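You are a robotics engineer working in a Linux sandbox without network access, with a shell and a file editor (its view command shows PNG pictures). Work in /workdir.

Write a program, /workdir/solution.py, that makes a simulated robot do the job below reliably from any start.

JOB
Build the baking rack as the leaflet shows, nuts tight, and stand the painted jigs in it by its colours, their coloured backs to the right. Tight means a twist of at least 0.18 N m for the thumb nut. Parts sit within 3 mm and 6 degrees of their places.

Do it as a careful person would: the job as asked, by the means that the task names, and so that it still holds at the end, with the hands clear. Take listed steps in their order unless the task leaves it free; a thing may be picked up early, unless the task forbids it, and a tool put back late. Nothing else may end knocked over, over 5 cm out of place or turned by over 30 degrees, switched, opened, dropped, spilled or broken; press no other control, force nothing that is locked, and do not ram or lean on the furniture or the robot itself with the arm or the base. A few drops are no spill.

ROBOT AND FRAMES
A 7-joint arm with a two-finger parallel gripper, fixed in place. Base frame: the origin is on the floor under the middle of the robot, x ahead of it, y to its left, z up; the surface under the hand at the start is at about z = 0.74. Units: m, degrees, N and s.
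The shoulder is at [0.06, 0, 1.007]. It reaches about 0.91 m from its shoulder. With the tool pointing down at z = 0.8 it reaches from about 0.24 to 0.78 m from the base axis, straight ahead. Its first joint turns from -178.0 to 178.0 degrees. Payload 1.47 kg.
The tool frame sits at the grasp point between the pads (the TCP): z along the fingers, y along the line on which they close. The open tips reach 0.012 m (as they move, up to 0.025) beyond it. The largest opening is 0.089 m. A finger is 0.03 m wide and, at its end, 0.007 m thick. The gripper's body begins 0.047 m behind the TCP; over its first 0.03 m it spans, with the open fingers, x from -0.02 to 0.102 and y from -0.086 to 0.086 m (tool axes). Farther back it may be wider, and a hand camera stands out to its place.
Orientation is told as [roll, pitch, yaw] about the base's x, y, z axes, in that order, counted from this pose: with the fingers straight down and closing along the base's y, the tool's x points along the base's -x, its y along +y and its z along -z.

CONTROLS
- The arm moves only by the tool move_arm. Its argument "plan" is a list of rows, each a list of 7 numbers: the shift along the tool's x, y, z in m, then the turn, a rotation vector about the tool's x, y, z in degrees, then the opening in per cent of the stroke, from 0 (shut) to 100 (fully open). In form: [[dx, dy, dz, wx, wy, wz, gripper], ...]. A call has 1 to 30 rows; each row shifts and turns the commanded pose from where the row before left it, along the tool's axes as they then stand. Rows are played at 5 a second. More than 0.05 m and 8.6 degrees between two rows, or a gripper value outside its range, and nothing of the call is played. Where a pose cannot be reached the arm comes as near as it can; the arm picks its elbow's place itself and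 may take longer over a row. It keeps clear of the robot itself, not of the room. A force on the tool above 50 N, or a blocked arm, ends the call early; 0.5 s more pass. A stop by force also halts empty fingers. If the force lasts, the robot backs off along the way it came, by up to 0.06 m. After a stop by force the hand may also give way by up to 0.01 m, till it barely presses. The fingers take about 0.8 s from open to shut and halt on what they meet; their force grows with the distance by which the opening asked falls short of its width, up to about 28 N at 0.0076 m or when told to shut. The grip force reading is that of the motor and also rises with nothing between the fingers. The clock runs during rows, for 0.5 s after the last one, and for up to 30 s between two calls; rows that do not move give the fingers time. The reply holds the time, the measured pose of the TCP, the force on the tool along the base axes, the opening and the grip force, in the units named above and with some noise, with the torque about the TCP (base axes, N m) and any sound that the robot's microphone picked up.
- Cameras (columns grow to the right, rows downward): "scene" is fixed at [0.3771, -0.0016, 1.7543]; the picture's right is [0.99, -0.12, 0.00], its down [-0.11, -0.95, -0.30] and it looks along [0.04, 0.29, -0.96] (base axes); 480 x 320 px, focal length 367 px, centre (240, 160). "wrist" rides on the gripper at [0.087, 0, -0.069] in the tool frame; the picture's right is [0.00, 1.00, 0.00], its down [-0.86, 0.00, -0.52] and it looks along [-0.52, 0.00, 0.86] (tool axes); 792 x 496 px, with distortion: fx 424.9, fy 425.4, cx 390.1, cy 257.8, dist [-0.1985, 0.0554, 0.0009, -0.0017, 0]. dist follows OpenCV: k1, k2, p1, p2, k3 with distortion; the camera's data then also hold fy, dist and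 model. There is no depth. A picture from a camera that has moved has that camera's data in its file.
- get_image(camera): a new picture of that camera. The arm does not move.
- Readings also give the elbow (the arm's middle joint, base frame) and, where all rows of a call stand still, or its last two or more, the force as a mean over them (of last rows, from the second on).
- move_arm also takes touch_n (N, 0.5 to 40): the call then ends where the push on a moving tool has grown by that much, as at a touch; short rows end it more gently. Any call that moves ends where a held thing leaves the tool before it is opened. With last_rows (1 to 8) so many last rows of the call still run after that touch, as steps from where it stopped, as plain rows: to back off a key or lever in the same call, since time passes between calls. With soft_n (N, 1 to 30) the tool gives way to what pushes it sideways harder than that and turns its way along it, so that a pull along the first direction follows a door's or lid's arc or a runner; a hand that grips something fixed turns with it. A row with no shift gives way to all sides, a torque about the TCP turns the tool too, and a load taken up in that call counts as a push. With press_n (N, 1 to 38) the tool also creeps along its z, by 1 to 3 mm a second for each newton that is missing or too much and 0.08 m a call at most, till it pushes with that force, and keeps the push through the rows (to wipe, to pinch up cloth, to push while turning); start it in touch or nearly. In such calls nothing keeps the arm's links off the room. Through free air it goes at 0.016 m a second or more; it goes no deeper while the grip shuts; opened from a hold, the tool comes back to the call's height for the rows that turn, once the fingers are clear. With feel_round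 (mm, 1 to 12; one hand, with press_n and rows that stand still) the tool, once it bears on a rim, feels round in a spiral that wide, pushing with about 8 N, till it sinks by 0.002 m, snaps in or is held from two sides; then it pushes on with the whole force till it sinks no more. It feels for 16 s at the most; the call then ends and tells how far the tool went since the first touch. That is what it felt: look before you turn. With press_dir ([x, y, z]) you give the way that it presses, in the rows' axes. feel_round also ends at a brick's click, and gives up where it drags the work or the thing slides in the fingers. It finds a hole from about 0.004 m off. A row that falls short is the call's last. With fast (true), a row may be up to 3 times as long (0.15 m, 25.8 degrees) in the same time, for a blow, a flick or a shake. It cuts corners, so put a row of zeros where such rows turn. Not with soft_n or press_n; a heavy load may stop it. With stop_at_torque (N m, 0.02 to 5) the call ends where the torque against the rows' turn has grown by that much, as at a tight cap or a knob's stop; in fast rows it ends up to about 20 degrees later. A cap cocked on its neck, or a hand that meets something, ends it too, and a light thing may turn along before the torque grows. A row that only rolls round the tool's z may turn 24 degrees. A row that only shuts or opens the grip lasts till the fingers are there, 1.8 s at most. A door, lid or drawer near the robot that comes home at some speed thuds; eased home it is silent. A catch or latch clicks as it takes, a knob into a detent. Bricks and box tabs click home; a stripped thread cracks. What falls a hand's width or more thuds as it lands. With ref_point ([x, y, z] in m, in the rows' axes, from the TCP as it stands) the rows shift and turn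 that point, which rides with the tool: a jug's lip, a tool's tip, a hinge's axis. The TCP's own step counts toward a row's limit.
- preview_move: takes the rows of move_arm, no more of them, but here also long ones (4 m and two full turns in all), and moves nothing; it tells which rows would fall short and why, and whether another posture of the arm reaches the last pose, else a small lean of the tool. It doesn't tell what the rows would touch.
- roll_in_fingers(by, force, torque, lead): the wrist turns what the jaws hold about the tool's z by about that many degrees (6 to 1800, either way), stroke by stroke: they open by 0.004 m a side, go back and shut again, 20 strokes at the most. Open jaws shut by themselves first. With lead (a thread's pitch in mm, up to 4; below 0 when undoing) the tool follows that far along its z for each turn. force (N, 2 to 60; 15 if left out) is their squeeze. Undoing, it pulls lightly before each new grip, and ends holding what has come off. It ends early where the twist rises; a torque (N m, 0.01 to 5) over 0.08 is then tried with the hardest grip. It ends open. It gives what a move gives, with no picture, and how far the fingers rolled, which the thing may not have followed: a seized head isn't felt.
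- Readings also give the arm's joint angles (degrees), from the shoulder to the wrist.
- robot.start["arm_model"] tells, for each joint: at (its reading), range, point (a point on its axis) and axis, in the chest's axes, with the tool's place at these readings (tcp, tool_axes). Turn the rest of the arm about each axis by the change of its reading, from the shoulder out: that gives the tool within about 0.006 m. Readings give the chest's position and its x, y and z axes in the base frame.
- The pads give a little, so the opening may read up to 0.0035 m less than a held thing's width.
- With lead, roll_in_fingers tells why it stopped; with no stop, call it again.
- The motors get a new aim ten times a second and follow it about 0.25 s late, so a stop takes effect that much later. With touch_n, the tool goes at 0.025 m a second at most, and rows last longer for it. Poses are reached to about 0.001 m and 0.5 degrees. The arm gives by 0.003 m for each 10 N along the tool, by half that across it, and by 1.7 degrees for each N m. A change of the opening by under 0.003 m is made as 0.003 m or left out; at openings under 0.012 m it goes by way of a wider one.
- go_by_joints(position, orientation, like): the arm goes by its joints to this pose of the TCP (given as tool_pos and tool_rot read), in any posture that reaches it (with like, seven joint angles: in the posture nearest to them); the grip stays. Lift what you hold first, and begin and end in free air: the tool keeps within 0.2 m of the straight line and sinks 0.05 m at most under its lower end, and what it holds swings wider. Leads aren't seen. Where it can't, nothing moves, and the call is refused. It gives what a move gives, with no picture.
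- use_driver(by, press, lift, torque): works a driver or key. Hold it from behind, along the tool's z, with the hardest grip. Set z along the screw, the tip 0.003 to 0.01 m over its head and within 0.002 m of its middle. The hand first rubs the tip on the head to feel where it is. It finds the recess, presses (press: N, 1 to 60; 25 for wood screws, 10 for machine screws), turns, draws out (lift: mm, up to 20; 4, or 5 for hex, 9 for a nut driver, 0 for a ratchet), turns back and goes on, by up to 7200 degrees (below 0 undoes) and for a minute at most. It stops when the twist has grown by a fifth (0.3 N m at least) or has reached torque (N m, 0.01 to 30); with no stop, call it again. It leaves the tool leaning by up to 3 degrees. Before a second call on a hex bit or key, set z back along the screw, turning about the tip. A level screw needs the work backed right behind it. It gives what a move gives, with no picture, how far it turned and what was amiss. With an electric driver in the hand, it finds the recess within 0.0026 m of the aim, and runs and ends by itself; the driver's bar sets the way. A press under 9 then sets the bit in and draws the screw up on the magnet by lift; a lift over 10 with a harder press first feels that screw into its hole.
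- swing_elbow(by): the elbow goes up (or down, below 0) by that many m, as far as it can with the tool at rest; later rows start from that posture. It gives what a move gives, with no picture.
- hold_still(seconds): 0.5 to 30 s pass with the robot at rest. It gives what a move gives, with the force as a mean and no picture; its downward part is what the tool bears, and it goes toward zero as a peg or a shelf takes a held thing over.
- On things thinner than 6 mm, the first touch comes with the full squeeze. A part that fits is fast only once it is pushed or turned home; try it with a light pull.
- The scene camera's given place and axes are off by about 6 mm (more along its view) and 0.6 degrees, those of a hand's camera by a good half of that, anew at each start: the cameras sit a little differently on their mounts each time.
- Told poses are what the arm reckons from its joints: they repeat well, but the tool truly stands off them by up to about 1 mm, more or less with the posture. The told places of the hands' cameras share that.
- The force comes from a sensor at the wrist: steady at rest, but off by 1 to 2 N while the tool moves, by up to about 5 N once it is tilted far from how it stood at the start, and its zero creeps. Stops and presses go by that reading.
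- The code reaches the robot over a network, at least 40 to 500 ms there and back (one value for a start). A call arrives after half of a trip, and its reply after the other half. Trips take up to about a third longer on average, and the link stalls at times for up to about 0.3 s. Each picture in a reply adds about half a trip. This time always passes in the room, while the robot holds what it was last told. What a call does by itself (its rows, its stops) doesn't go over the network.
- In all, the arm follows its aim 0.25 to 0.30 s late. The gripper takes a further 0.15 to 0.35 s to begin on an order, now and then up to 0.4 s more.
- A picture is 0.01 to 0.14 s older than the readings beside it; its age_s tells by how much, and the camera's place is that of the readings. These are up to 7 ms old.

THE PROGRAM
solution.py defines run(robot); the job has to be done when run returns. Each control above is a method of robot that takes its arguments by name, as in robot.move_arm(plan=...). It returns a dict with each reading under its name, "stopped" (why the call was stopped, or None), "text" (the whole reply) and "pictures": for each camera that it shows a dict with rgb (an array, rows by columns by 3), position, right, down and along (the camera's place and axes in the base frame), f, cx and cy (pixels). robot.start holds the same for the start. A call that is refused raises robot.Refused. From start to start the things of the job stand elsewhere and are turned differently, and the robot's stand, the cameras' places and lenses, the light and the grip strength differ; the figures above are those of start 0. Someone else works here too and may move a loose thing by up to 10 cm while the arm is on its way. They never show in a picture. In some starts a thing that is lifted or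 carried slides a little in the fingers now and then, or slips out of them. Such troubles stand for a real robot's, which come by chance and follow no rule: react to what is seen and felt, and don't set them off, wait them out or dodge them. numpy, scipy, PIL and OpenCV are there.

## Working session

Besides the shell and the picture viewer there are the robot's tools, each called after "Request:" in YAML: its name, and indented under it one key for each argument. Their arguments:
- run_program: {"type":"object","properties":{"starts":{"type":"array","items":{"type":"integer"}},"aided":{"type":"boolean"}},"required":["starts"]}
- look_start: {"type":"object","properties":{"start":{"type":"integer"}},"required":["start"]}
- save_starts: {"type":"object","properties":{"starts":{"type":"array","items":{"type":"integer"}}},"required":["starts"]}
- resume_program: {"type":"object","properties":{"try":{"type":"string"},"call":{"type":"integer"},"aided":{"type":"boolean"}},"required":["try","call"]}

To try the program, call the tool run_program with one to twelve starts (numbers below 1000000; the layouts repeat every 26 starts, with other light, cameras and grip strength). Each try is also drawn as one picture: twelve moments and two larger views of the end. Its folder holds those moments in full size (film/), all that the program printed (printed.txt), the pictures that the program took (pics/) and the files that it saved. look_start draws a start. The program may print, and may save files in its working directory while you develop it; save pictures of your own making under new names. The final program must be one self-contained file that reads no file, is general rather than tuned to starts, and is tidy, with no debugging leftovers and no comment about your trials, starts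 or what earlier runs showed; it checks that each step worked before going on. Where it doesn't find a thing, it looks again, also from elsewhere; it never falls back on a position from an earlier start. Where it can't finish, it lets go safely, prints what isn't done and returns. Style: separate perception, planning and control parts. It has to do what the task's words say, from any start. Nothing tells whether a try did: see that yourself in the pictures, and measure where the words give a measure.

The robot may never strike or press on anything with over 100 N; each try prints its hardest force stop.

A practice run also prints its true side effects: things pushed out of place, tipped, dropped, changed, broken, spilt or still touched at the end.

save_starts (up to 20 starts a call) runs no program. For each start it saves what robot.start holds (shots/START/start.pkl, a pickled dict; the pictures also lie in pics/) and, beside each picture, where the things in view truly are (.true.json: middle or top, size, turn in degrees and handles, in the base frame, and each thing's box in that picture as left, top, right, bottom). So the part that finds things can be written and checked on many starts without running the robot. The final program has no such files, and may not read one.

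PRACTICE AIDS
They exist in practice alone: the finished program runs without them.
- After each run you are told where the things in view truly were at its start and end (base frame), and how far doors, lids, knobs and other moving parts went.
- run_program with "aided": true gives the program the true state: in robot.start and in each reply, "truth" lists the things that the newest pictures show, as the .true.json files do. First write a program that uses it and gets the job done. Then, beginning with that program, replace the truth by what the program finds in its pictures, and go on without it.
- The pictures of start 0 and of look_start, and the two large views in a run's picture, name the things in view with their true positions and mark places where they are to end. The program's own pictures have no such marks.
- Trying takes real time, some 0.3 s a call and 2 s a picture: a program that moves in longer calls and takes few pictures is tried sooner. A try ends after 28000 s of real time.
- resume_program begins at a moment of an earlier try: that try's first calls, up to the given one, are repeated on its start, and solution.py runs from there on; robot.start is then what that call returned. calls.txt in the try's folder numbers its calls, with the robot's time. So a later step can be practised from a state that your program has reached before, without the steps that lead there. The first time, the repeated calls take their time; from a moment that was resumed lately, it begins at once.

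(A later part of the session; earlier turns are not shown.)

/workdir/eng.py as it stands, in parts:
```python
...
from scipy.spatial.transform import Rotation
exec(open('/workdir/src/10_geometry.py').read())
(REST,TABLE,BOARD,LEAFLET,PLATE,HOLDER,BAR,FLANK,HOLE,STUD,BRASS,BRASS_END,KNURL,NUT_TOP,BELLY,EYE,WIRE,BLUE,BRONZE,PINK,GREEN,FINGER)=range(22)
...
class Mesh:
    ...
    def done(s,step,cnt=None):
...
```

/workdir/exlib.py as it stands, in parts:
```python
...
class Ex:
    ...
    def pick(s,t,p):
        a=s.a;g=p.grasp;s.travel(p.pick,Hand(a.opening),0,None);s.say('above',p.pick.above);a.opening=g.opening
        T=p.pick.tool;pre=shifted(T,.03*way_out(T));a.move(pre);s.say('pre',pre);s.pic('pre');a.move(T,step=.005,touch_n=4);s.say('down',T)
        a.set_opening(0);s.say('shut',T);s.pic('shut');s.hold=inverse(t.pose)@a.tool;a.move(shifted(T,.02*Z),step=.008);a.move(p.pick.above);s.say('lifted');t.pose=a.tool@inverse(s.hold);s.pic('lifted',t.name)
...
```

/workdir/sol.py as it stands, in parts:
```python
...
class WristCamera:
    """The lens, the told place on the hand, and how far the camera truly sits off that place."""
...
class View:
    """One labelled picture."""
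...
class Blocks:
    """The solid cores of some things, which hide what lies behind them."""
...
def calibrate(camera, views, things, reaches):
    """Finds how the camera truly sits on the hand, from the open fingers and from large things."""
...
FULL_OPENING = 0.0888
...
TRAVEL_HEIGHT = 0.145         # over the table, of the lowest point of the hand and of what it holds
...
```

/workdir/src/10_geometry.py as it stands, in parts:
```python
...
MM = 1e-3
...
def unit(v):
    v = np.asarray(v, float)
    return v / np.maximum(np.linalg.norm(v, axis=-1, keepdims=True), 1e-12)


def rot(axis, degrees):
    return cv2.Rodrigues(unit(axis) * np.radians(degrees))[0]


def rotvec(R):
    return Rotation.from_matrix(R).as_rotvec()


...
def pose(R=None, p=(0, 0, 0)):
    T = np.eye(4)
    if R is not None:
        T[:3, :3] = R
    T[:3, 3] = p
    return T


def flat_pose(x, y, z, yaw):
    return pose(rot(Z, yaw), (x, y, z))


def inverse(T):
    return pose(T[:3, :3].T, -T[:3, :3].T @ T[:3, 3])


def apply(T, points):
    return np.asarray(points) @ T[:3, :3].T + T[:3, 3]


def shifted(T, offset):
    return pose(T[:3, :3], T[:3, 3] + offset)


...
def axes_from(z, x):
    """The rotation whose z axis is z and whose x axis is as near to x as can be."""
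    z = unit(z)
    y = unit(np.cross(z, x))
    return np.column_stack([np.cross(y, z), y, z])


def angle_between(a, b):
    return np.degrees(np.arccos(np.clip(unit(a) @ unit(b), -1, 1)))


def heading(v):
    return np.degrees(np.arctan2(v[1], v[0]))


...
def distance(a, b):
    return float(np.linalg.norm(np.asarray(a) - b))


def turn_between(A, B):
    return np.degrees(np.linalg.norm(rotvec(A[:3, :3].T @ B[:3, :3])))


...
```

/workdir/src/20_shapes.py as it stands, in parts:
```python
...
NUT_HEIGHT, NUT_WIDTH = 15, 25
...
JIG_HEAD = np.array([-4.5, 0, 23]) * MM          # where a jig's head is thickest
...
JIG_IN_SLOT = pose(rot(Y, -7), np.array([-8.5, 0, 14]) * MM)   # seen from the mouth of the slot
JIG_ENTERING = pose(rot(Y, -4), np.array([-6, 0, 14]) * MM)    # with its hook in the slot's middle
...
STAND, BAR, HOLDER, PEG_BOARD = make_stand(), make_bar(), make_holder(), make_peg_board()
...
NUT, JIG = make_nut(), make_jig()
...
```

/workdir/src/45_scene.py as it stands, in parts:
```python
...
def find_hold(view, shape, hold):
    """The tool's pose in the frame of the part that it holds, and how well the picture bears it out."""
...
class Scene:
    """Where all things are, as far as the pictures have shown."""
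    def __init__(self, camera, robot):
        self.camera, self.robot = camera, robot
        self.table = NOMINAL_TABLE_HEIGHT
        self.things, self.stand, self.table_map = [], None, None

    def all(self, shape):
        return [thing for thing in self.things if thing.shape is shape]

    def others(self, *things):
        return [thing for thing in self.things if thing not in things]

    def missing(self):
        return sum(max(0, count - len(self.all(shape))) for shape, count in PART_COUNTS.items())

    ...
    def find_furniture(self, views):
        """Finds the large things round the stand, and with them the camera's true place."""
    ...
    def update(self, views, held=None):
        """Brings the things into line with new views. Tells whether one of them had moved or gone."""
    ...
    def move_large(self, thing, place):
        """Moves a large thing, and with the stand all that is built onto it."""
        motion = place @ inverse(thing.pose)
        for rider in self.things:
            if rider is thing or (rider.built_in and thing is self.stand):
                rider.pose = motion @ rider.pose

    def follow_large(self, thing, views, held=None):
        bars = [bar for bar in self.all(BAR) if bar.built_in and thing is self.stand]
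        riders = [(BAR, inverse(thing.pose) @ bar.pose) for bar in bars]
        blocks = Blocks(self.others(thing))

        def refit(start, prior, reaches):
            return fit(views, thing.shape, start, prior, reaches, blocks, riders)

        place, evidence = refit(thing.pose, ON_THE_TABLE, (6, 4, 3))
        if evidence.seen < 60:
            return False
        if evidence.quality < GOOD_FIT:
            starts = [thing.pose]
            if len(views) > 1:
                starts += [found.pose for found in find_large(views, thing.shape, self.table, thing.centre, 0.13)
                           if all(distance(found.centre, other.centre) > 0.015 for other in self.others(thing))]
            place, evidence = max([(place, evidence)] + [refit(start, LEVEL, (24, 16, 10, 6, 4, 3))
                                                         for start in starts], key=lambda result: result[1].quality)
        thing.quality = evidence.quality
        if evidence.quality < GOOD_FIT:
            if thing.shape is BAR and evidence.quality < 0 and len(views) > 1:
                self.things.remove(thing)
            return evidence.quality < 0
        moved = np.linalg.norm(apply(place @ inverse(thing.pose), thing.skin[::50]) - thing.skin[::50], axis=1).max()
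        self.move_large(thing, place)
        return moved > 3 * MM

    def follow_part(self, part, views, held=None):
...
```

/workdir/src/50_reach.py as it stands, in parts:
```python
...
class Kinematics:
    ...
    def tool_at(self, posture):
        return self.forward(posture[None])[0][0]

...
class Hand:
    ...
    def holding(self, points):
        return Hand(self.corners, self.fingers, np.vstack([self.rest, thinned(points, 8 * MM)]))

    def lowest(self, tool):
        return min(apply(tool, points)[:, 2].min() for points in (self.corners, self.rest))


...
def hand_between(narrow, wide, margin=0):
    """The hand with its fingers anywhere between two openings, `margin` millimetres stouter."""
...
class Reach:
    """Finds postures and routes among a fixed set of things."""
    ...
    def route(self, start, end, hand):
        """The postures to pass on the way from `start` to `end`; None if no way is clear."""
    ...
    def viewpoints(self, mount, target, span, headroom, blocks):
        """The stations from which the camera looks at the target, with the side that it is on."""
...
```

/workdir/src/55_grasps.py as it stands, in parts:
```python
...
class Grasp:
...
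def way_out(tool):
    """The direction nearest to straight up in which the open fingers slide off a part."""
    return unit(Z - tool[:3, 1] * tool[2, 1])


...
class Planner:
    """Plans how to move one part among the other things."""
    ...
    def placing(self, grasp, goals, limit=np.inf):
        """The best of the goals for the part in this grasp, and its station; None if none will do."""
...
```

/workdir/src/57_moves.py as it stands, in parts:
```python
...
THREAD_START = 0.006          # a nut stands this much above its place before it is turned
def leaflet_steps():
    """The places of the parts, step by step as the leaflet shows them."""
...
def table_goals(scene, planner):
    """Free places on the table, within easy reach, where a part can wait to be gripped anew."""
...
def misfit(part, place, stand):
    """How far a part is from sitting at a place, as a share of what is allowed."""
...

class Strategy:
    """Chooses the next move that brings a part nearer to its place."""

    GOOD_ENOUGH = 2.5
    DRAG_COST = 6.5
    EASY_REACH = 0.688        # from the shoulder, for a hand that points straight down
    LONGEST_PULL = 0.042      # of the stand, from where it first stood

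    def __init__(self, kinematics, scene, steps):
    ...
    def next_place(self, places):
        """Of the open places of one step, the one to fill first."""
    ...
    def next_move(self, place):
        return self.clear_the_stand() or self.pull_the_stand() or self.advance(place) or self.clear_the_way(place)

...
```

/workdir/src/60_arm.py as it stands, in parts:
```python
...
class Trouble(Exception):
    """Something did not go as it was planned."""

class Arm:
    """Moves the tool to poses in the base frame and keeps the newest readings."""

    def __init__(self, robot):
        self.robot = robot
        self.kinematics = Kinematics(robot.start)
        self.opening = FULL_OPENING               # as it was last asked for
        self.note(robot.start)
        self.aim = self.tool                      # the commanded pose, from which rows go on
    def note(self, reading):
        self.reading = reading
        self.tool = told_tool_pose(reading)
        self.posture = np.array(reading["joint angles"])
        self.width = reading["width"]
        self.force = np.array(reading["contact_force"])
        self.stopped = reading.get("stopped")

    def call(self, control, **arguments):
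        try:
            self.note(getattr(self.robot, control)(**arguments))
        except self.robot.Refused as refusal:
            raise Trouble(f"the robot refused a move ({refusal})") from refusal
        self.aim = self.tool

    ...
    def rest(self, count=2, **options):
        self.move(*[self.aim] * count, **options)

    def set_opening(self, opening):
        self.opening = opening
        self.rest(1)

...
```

```bash
cd /workdir; cat > src/65_looking.py <<'E'
# ======================================================================================
# Control: travelling and looking
# ======================================================================================

class Scout:
    """Takes the hand about above the things, and keeps the scene up to date with its camera."""

    def __init__(self, robot):
        self.robot, self.arm = robot, Arm(robot)
        self.camera = WristCamera(robot.start)
        self.scene = Scene(self.camera, self.arm.kinematics.shoulder)
        self.held, self.hold = None, None         # the part in the fingers, the tool's pose in its frame

    def picture(self):
        reading = self.robot.get_image(camera="wrist")
        self.arm.note(reading)
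        return View(self.camera, reading["pictures"]["wrist"])

    def reach(self):
        return Reach(self.arm.kinematics, self.scene.others(self.held), self.scene.table)

    def hand(self):
        width = round(self.arm.width, 3)
        hand = hand_between(width, width)
        return hand.holding(apply(inverse(self.hold), self.held.shape.skin)) if self.held else hand

    def rise(self):
        """Goes straight up to the travel height."""
        lack = self.scene.table + TRAVEL_HEIGHT - self.hand().lowest(self.arm.aim)
        if lack > 2 * MM:
            self.arm.move(shifted(self.arm.aim, lack * Z))

    def swing(self, posture, tool, splits=3):
        try:
            self.arm.swing(posture, tool)
        except Trouble:
            if not splits:
                raise
            middle = (self.arm.posture + posture) / 2
            self.swing(middle, self.arm.kinematics.tool_at(middle), splits - 1)
            self.swing(posture, tool, splits - 1)
        if self.arm.stopped:
            raise Trouble(f"stopped on the way ({self.arm.stopped})")

    def travel(self, station, reach):
        way = reach.route(self.arm.posture, station.posture, self.hand())
        if way is None:
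            raise Trouble("there is no clear way for the arm")
        for posture in way[:-1]:
            self.swing(posture, self.arm.kinematics.tool_at(posture))
        self.swing(station.posture, station.above)

    def views_of(self, target, count=2, span=0.2, headroom=TRAVEL_HEIGHT, earlier=(), near_side=False):
        """Pictures of the target from sides that differ from each other and from the earlier ones."""
        if self.arm.opening < FULL_OPENING:
            self.arm.set_opening(FULL_OPENING)
        reach, views = self.reach(), list(earlier)
        blocks = Blocks(thing for thing in self.scene.things if distance(thing.centre, target) > 0.03)
        options = reach.viewpoints(self.camera.mount, target, span, headroom, blocks)
        if near_side:
            outward = unit((target - self.arm.kinematics.shoulder) * (1, 1, 0))
            options = [(back, station) for back, station in options if back @ outward < 0.2]

        def cost(option):
            back, station = option
            apart = min((angle_between(back, view.eye - target) for view in views), default=90)
            return station.cost + np.abs(station.posture - self.arm.posture).max() / 100 + max(0, 38 - apart) / 6

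        while options and len(views) < len(earlier) + count:
            options.sort(key=cost)
            _, station = options.pop(0)
            if reach.route(self.arm.posture, station.posture, self.hand()):
                self.travel(station, reach)
                views.append(self.picture())
        return views

    def look_at(self, target, count=2, span=0.2, earlier=()):
        self.scene.update(self.views_of(target, count, span, earlier=earlier))

    def spot(self, across, away):
        """A point on the table, from the stand along its edges: to the right and away from the robot."""
        stand = self.scene.stand.pose
        side = np.sign(stand[:3, 1] @ (stand[:3, 3] - self.arm.kinematics.shoulder))
        return apply(stand, (side * across, side * away, 0))

    def high_views(self, targets):
        return [view for target in targets for view in self.views_of(target, 2, 0.4, 0.29, near_side=True)]

    def find_stand(self):
        """Looks from high up where the scene camera points and, failing that, all round."""
        overview, shoulder = self.robot.start["pictures"]["scene"], self.arm.kinematics.shoulder
        eye, along = np.array(overview["position"]), np.array(overview["along"])
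        aim = eye + along * (self.scene.table - eye[2]) / along[2]
        for turn in (0, 30, -30, 65, -65, 100, -100):
            target = shoulder + rot(Z, turn) @ (aim - shoulder)
            views = self.high_views([target])
            calibrate(self.camera, views, [], (30, 20, 12, 6, 3))
            if self.scene.find_stand(views, target, 0.27):
                return views
        raise Trouble("the stand was not found")

    def first_survey(self):
        views = self.find_stand()
        views += self.high_views([self.spot(-0.15, 0.02), self.spot(0.33, 0.02)])
        self.scene.find_furniture(views)
        views += self.sweep(0.0, 1)
        self.scene.find_furniture(views)
        self.scene.update(views)

    def sweep(self, offset, count):
        """Pictures of the whole work area."""
        across = np.linspace(-0.26, 0.29, 6) + offset
        spots = [(x, -0.15 + offset) for x in across] + [(x, 0.05 + offset) for x in across[::-1]]
        views = []
        for spot in spots:
            last = views[-1:]
            views += self.views_of(self.spot(*spot), count, 0.27, earlier=last)[len(last):]
        return views
E
cat > src/70_worker.py <<'E'
# ======================================================================================
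# Control: handling the parts
# ======================================================================================

class Worker(Scout):
    """Carries out single moves. Each one ends with the hand empty and at the travel height."""

    NUT_TORQUE = 0.28         # N m, well over the 0.18 that counts as tight
    THREAD_PITCH = 1.0        # in millimetres
    PROBES = [(0, 0), (0, 1.8), (0, -1.8), (1.8, 0), (-1.8, 0), (0, 3.3), (0, -3.3)]    # in millimetres

    def lower(self, tool, force=5.0, slowly=0.006):
        """Goes to the pose, feeling for a touch and slowly at the end. Tells how far it stopped short."""
        arm = self.arm
        if distance(arm.aim[:3, 3], tool[:3, 3]) > slowly + 2 * MM:
            way = unit(arm.aim[:3, 3] - tool[:3, 3])
            arm.move(shifted(tool, slowly * way), step=0.015, touch_n=max(force, 6))
        else:
            arm.stopped = None
        if slowly and not arm.stopped:
            arm.move(tool, step=0.002, touch_n=force)
        self.check_hold()
        return distance(arm.tool[:3, 3], tool[:3, 3]) if arm.stopped else 0.0

    def check_hold(self):
        if self.held and self.arm.width < 6 * MM:
            raise Trouble(f"the {self.held.name} slipped out of the fingers")

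    def approach(self, move):
        """Brings the fingers to just over the part. Gives the tool's pose as the newest pictures have it."""
        arm, scene, part, station = self.arm, self.scene, move.part, move.pick
        planned = part.pose
        if arm.opening < FULL_OPENING:
            arm.set_opening(FULL_OPENING)
        self.travel(station, self.reach())
        self.confirm(part, planned)
        arm.set_opening(station.opening)
        over = shifted(station.tool, 0.025 * way_out(station.tool) + 0.012 * Z)
        if self.lower(shifted(over, max(0.0, 0.0) * Z), slowly=0):
            part.failed_picks.append(station.tool)
            raise Trouble(f"something is in the way of the {part.name}")
        self.confirm(part, planned)
        anchor = JIG_HEAD if part.shape is JIG else inverse(planned)[:3] @ station.tool @ (0, 0, 0.015, 1)
        shift = apply(part.pose, anchor) - apply(planned, anchor)
        turn = rotvec(part.pose[:3, :3] @ planned[:3, :3].T)[2] * (abs(planned[2, 2]) < 0.9 or part.shape is BAR)
        swivel = pose(p=apply(planned, anchor)) @ pose(rot(Z, np.degrees(turn))) @ pose(p=-apply(planned, anchor))
        return shifted(swivel @ station.tool, shift * (1, 1, 0) + max(shift[2], 0) * Z)

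    def confirm(self, part, planned):
        """Takes a picture and raises Stale if the plan no longer fits what it shows."""
        view = self.picture()
        changed = self.scene.update([view])
        if changed or part not in self.scene.things or part.quality < 0.15 or not unmoved(part, planned):
            raise Stale(apply(planned, np.zeros(3)), view)

    def grip(self, move):
        arm, part = self.arm, move.part
        tool = self.approach(move)
        if self.lower(tool, 4) > 3.5 * MM:
            part.failed_picks.append(tool)
            raise Trouble(f"the fingers met something beside the {part.name}")
        arm.set_opening(0)
        if abs(arm.width - move.grasp.width) > (5 if part.shape is JIG else 3.5) * MM:
            part.failed_picks.append(tool)
            arm.set_opening(move.pick.opening)
            raise Trouble(f"the fingers missed the {part.name}")
        off = (inverse(tool) @ arm.tool)[:3, 3] * (1, 0, 1)
        return move.grasp.hold @ pose(p=off)

    def let_go(self, opening):
        arm = self.arm
        arm.set_opening(opening)
        if self.held:
            self.held.pose, self.held.views = arm.tool @ inverse(self.hold), []
        self.held = None
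        arm.move(shifted(arm.aim, 0.03 * way_out(arm.aim)), step=0.008)
        self.rise()

    def carry_out(self, move):
        if isinstance(move, Transfer):
            self.transfer(move)
        elif move.grasp:
            self.pull(move)
        else:
            self.drag(move)

    # ---- sliding

    def drag(self, move):
        arm, part = self.arm, move.part
        tool = self.approach(move)
        if not self.lower(shifted(tool, -4 * MM * Z), 2, 0.012) or arm.tool[2, 3] > tool[2, 3] + 6 * MM:
            part.handled += 1
            raise Trouble(f"the fingers did not come to bear on the {part.name}")
        down = (-arm.tool[2, :3]).tolist()
        arm.rest(3, press_n=3, press_dir=down)
        shift = move.end[:3, 3] - move.pick.tool[:3, 3]
        arm.move(shifted(arm.aim, shift), step=0.004, touch_n=6)
        part.pose, part.views = shifted(part.pose, (arm.tool[:3, 3] - tool[:3, 3]) * (1, 1, 0)), []
        part.handled += 1
        self.rise()
        self.look_at(part.centre)

    def pull(self, move):
        arm, stand = self.arm, self.scene.stand
        stand.handled += 1
        self.grip(move)
        start = arm.tool
        arm.move(move.end, step=0.003, touch_n=20)
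        self.scene.move_large(stand, level(arm.tool @ inverse(start) @ stand.pose, stand.pose[2, 3]))
        self.let_go(move.pick.opening)
        self.look_at(stand.centre, span=0.3)

    # ---- carrying

    def transfer(self, move):
        arm, part = self.arm, move.part
        self.hold = self.grip(move)
        self.held = part
        part.handled += 1
        arm.move(shifted(arm.aim, 0.03 * Z), step=0.005, touch_n=12)
        self.check_hold()
        if arm.stopped:
            part.failed_picks.append(move.pick.tool)
            self.let_go(move.pick.opening)
            raise Trouble(f"the {part.name} is caught on something")
        self.rise()
        self.look_at_held()
        goal = self.deliver(move.grasp.width, [move.goal], move.choices)
        if goal is None:
            raise Trouble(f"the {part.name} would not go into its place")
        self.look_at(part.centre, span=0.17)

    def look_at_held(self):
        self.check_hold()
        view = self.picture()
        self.check_hold()
        self.hold, self.held.quality = find_hold(view, self.held.shape, self.hold)
        self.held.pose = view.tool @ inverse(self.hold)
        self.scene.update([view], self.held)

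    def deliver(self, width, *choices, attempts=4):
        """Takes the held part to the best goal that the first workable choice offers and leaves it."""
        part = self.held
        for _ in range(attempts):
            planner = Planner(self.arm.kinematics, part, self.scene.others(part), self.scene.table)
            grasp = Grasp(self.hold, width)
            placings = (planner.placing(grasp, goals) for goals in choices)
            goal, station = next(filter(None, placings), (None, None))
            if goal is None:
                return None
            self.travel(station, planner.reach)
            self.check_hold()
            if not self.lower(shifted(station.tool, (goal.depth + 0.014) * Z), slowly=0):
                self.look_at_held()
                tool = goal.pose @ self.hold
                if (distance(tool[:3, 3], station.tool[:3, 3]) < 5 * MM and turn_between(tool, station.tool) < 10
                        and self.seat(goal, tool)):
                    if goal.final and part.shape is NUT:
                        self.tighten(goal.pose)
                    self.let_go(max(station.opening, self.arm.opening))
                    if goal.base:
                        part.pose = goal.pose @ (inverse(JIG_ENTERING) @ JIG_IN_SLOT if part.shape is JIG else np.eye(4))
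                    return goal
            self.rise()
            self.look_at_held()
        return None

    def seat(self, goal, tool):
        """Lowers the held part to its goal. Tells whether it may be let go."""
        if goal.base is None:
            return self.lower(shifted(tool, -MM * Z), 3) < 8 * MM
        if self.held.shape is JIG:
            return self.probe(goal, tool, 0, goal.depth - 8 * MM, 5)
        if self.held.shape is NUT:
            return self.probe(goal, tool, THREAD_START - 3 * MM, (THREAD_START + goal.depth) / 2, 2.5)
        return self.onto_studs(goal, tool)

    def probe(self, goal, tool, lowest, entered, force):
        """Feels for the way in at spots round the aim, till the part comes lower than `entered`."""
        arm = self.arm
        for x, y in self.PROBES:
            aim = shifted(tool, goal.pose[:3, :3] @ (x * MM, y * MM, 0) * (1, 1, 0))
            clear = shifted(aim, (goal.depth + 4 * MM) * Z)
            arm.move(shifted(arm.aim, (clear[2, 3] - arm.aim[2, 3]) * Z), clear, step=0.005, touch_n=8)
            self.lower(shifted(aim, lowest * Z), force, goal.depth + 4 * MM)
            if arm.tool[2, 3] - tool[2, 3] < entered:
                return True
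        return False

    def onto_studs(self, goal, tool):
        arm = self.arm
        arm.move(shifted(tool, (goal.depth + 4 * MM) * Z), step=0.005, touch_n=5)
        if self.lower(shifted(tool, (goal.depth - 7 * MM) * Z), 5, 0.012) > 2.5 * MM:
            arm.rest(3, press_n=5, feel_round=3, press_dir=(-arm.tool[2, :3]).tolist())
            self.check_hold()
            if arm.tool[2, 3] - tool[2, 3] > goal.depth - 2 * MM:
                return False
        self.lower(shifted(arm.aim, (tool[2, 3] + 0.5 * MM - arm.aim[2, 3]) * Z), 7, 0.004)
        return arm.tool[2, 3] - tool[2, 3] < goal.depth - 7 * MM

    def tighten(self, seat):
        """Runs the nut down its stud until it takes the torque. The hand is round the nut."""
        arm, nut = self.arm, self.held
        square = pose(axes_from(-Z, arm.tool[:3, 0]), (*seat[:2, 3], arm.tool[2, 3]))
        if distance(square[:3, 3], arm.tool[:3, 3]) > 2.5 * MM or turn_between(square, arm.tool) > 2.5:
            arm.set_opening((NUT_WIDTH + 9) * MM)
            arm.move(square, step=0.002)
            arm.set_opening(0)
        arm.rest(3, press_n=4)
        self.held = None
        for _ in range(4):
            arm.call("roll_in_fingers", by=1080, force=15, torque=self.NUT_TORQUE, lead=self.THREAD_PITCH)
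            arm.opening = arm.width
            if arm.stopped or arm.tool[2, 3] < square[2, 3] - THREAD_START - 2.5 * MM:
                break
        nut.tight = "torque asked for" in (arm.stopped or "")
        nut.views = []

    def recover(self):
        """After a mishap: sets down what the hand holds, clears off and looks at what is where."""
        arm, scene = self.arm, self.scene
        spot = np.append(arm.tool[:2, 3], scene.table)
        if self.held and arm.width > 6 * MM:
            part = self.held
            self.rise()
            self.held.pose = arm.tool @ inverse(self.hold)
            planner = Planner(arm.kinematics, part, scene.others(part), scene.table)
            if self.deliver(round(arm.width, 3), table_goals(scene, planner)) is None:
                self.lower(shifted(arm.aim, (scene.table - self.hand().lowest(arm.aim)) * Z), 3)
                self.let_go(arm.width + 9 * MM)
            spot = part.centre
        elif self.held:
            scene.things.remove(self.held)
            self.held = None
        self.rise()
        self.look_at(spot, 3, 0.25)
E
cat > src/80_job.py <<'E'
# ======================================================================================
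# The job
# ======================================================================================

class Job:
    MOVES_PER_PLACE = 14

    def __init__(self, robot):
        self.worker = Worker(robot)
        self.scene, self.steps = self.worker.scene, leaflet_steps()
        self.moves = {place: 0 for step in self.steps for place in step}
        self.strategy, self.searches = None, 0

    def do(self):
        self.worker.first_survey()
        self.strategy = Strategy(self.worker.arm.kinematics, self.scene, self.steps)
        for _ in range(3):
            for step in self.steps:
                if not self.complete(step) and step[0].shape is not JIG:
                    return
            if self.check_rack():
                return

    def complete(self, step):
        while True:
            self.take_stock(step)
            places = [place for place in step if not place.part and self.moves[place] < self.MOVES_PER_PLACE]
            if not places:
                return all(place.part for place in step)
            place = self.strategy.next_place(places)
            self.moves[place] += 1
            try:
                self.work_toward(place)
            except Stale as stale:
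                self.moves[place] -= 0.5
                self.safely(self.worker.rise)
                self.safely(self.worker.look_at, stale.spot, 2, 0.22)
            except Trouble as trouble:
                print(f"{place.name}: {trouble}")
                self.safely(self.worker.recover)

    def safely(self, action, *arguments):
        try:
            action(*arguments)
        except Trouble as trouble:
            print(f"while sorting that out: {trouble}")
            self.worker.recover()

    def work_toward(self, place):
        if self.scene.missing() > self.scene.lost or not any(map(place.takes, self.scene.things)):
            self.search()
        move = self.strategy.next_move(place)
        if move:
            self.worker.carry_out(move)
            return
        self.moves[place] += 3
        for part in list(filter(place.takes, self.scene.things)):
            self.worker.look_at(part.centre, 3, 0.17)
        print(f"{place.name}: no move was found")

    def search(self):
        """Looks the whole work area over for missing parts, from other points each time."""
        self.searches += 1
        self.scene.update(self.worker.sweep(0.03 * np.sin(2.4 * self.searches), 1))
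        self.scene.lost = self.scene.missing()

    def take_stock(self, step):
        """Counts the parts that have been seen to sit at places of this step as built in."""
        for place in step:
            for part in filter(place.takes, self.scene.things):
                if (not place.part and part.views and misfit(part, place, self.scene.stand) < 1
                        and (part.shape is not NUT or part.tight)):
                    place.part, part.built_in = part, True
                    part.pose = seated(part, place, self.scene.stand)

    def check_rack(self):
        """Looks the finished rack over. Tells whether all jigs still stand in their places."""
        rows = [step for step in self.steps if step[0].shape is JIG]
        for place in itertools.chain(*rows):
            if place.part:
                place.part.built_in, place.part = False, None
        self.worker.look_at(self.scene.stand.centre + 0.07 * Z, 4, 0.2)
        for row in rows:
            self.take_stock(row)
        return all(place.part for place in itertools.chain(*rows))

    def leave(self):
        """Lets go, takes the hand clear and tells what is not done."""
        if self.worker.held:
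            self.safely(self.worker.recover)
        self.worker.rise()
        undone = [place.name for step in self.steps for place in step if not place.part]
        print("Not done: " + ", ".join(undone) if undone else "The rack is built and all jigs stand in it.")


def run(robot):
    job = Job(robot)
    try:
        job.do()
    except Trouble as trouble:
        print(f"Giving up: {trouble}")
    job.leave()
E
python - <<'E'
s=open('/workdir/src/60_arm.py').read()
s=s.replace('''class Arm:''','''class Stale(Exception):
    """A picture shows that the things near a spot are not where the plan took them to be."""

    def __init__(self, spot):
        super().__init__()
        self.spot = spot


class Arm:''')
open('/workdir/src/60_arm.py','w').write(s)
s=open('/workdir/src/70_worker.py').read()
s=s.replace("raise Stale(apply(planned, np.zeros(3)), view)","raise Stale(planned[:3, 3])").replace("shifted(over, max(0.0, 0.0) * Z)","over")
s=s.replace('''        view = self.picture()
        changed = self.scene.update([view])
''','''        changed = self.scene.update([self.picture()])
''')
s=s.replace('''class Worker(Scout):''','''def unmoved(part, planned):
    """Whether the part is near enough to the pose for which a move was planned."""
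    turned = (turn_between(part.pose, planned) / 1.5 if part.shape is JIG
              else turn_between(part.pose, planned) * 4 if part.shape is BAR
              else angle_between(part.pose[:3, 2], planned[:3, 2]))
    return distance(part.centre, replace(part, pose=planned).centre) < 3 * MM and turned < 8


class Worker(Scout):''')
open('/workdir/src/70_worker.py','w').write(s)
s=open('/workdir/src/10_geometry.py').read()
s=s.replace('''def inverse(T):''','''def level(T, z):
    return flat_pose(*T[:2, 3], z, heading(T[:3, 0]))


def inverse(T):''')
open('/workdir/src/10_geometry.py','w').write(s)
s=open('/workdir/src/57_moves.py').read()
s=s.replace('''class Strategy:''','''def seated(part, place, stand):
    """The pose of a part that sits exactly at the place, the way round that it now is."""
    turns = [np.eye(3)] if part.shape is JIG else [np.eye(3), rot(Z, 180)]
    return min((stand.pose @ place.pose @ pose(turn) for turn in turns), key=lambda seat: turn_between(seat, part.pose))


class Strategy:''')
open('/workdir/src/57_moves.py','w').write(s)
s=open('/workdir/src/45_scene.py').read()
s=s.replace("        self.things, self.stand, self.table_map = [], None, None\n","        self.things, self.stand, self.table_map = [], None, None\n        self.lost = 0                             # how many parts the last search did not find\n")
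s=s.replace("        self.move_large(thing, place)\n        return moved","        self.move_large(thing, place)\n        thing.views = views[:1]\n        return moved")
open('/workdir/src/45_scene.py','w').write(s)
E
cat off1.log; tail -2 train1.log
```

```text
7 27s l:*drag35,0/10.6 *T1>1/11.0 NOROUTE1 F15>15/0.2 | s:F30>30/3.5 | b:*pull42,12/0.0>5 F1>1/0.1 | j:H15>75/6.1 F1>3/0.1 | j:H45>45/6.5 F1>3/0.1 | j:H15>75/7.7 F1>3/0.2 | j:H60>30/5.9 F1>3/0.1 | j:drag35,0/10.0 H15>75/6.9 F1>3/0.1 | j:H14>75/8.0 F1>3/0.1
8 31s l:*T1>1/8.9 F30>30/0.5 | s:F45>45/3.9 | b:*pull43,9/0.0>-0 F1>1/0.0 | n:T15>15/2.4 F1>1/-0.0 | n:T30>30/3.1 F1>1/-0.2 | j:H30>60/4.7 F1>3/0.1 | j:H30>60/5.3 F1>3/0.1 | j:H15>75/7.8 NOROUTE2 F1>3/0.2 NOROUTE1 | j:H15>75/6.5 NOROUTE2 F1>3/0.1 NOROUTE1 | j:T1>1/7.9 H30>60/4.7 F1>3/0.1
9 53s l:*drag15,0/10.4 *T1>5/11.1 F30>30/0.3 | s:T30>30/7.6 F60>30/4.3 | b:*pull35,0/0.0>-0 F1>1/-0.1 | n:T1>1/1.7 F1>1/-0.0 | n:T1>1/1.6 F1>1/-0.1 | n:drag25,0/8.0 T5>5/9.3 T5>5/11.3 T5>5/13.3 T5>5/15.2 T5>5/17.3 FAIL[[-38.0, -183.0, 13.0]] | j:H34>60/5.4 F1>3/0.1 | j:H25>60/4.6 F1>3/0.1 | j:drag35,0/9.0 H30>60/4.7 F1>3/0.1 | j:H22>58/4.6 F1>3/0.1 | j:drag15,0/8.9 H30>60/5.1 F1>3/0.1
10 37s l:*T6>6/9.5 *drag25,0/10.1 *H15>75/8.7 NOROUTE2 *drag55,0/10.0 *T2>2/10.5 NOROUTE1 F30>30/0.5 | b:*pull40,0/0.0>0 F1>1/0.0 | n:T15>15/3.0 F1>1/-0.0 | j:H21>61/4.6 F1>3/0.1 | j:H30>60/5.4 F1>3/0.1 | j:F13>75/4.2 | j:drag35,0/9.5 H44>45/6.0 F1>3/0.1 | j:drag25,0/9.2 T1>1/10.2 H30>60/5.2 F1>3/0.1 | j:FAIL[[-272.0, 108.0, 6.0]]
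11 32s l:*drag15,0/10.8 *H1>90/10.8 *T1>1/9.8 F1>1/-0.1 | b:*pull19,0/0.0>-1 F1>1/0.1 | j:H29>60/5.0 F1>3/0.1 | j:H30>60/5.2 F1>3/0.1 | j:drag5,0/8.5 S1>90/9.8 F1>3/0.1 | j:H30>60/5.3 F1>3/0.1 | j:drag25,0/8.8 H60>30/5.5 F1>3/0.2 | j:drag25,0/9.1 H14>75/5.8 F1>3/0.1
15043 0.73 0.6027 1.42
15664 0.77 0.5557 1.37
```

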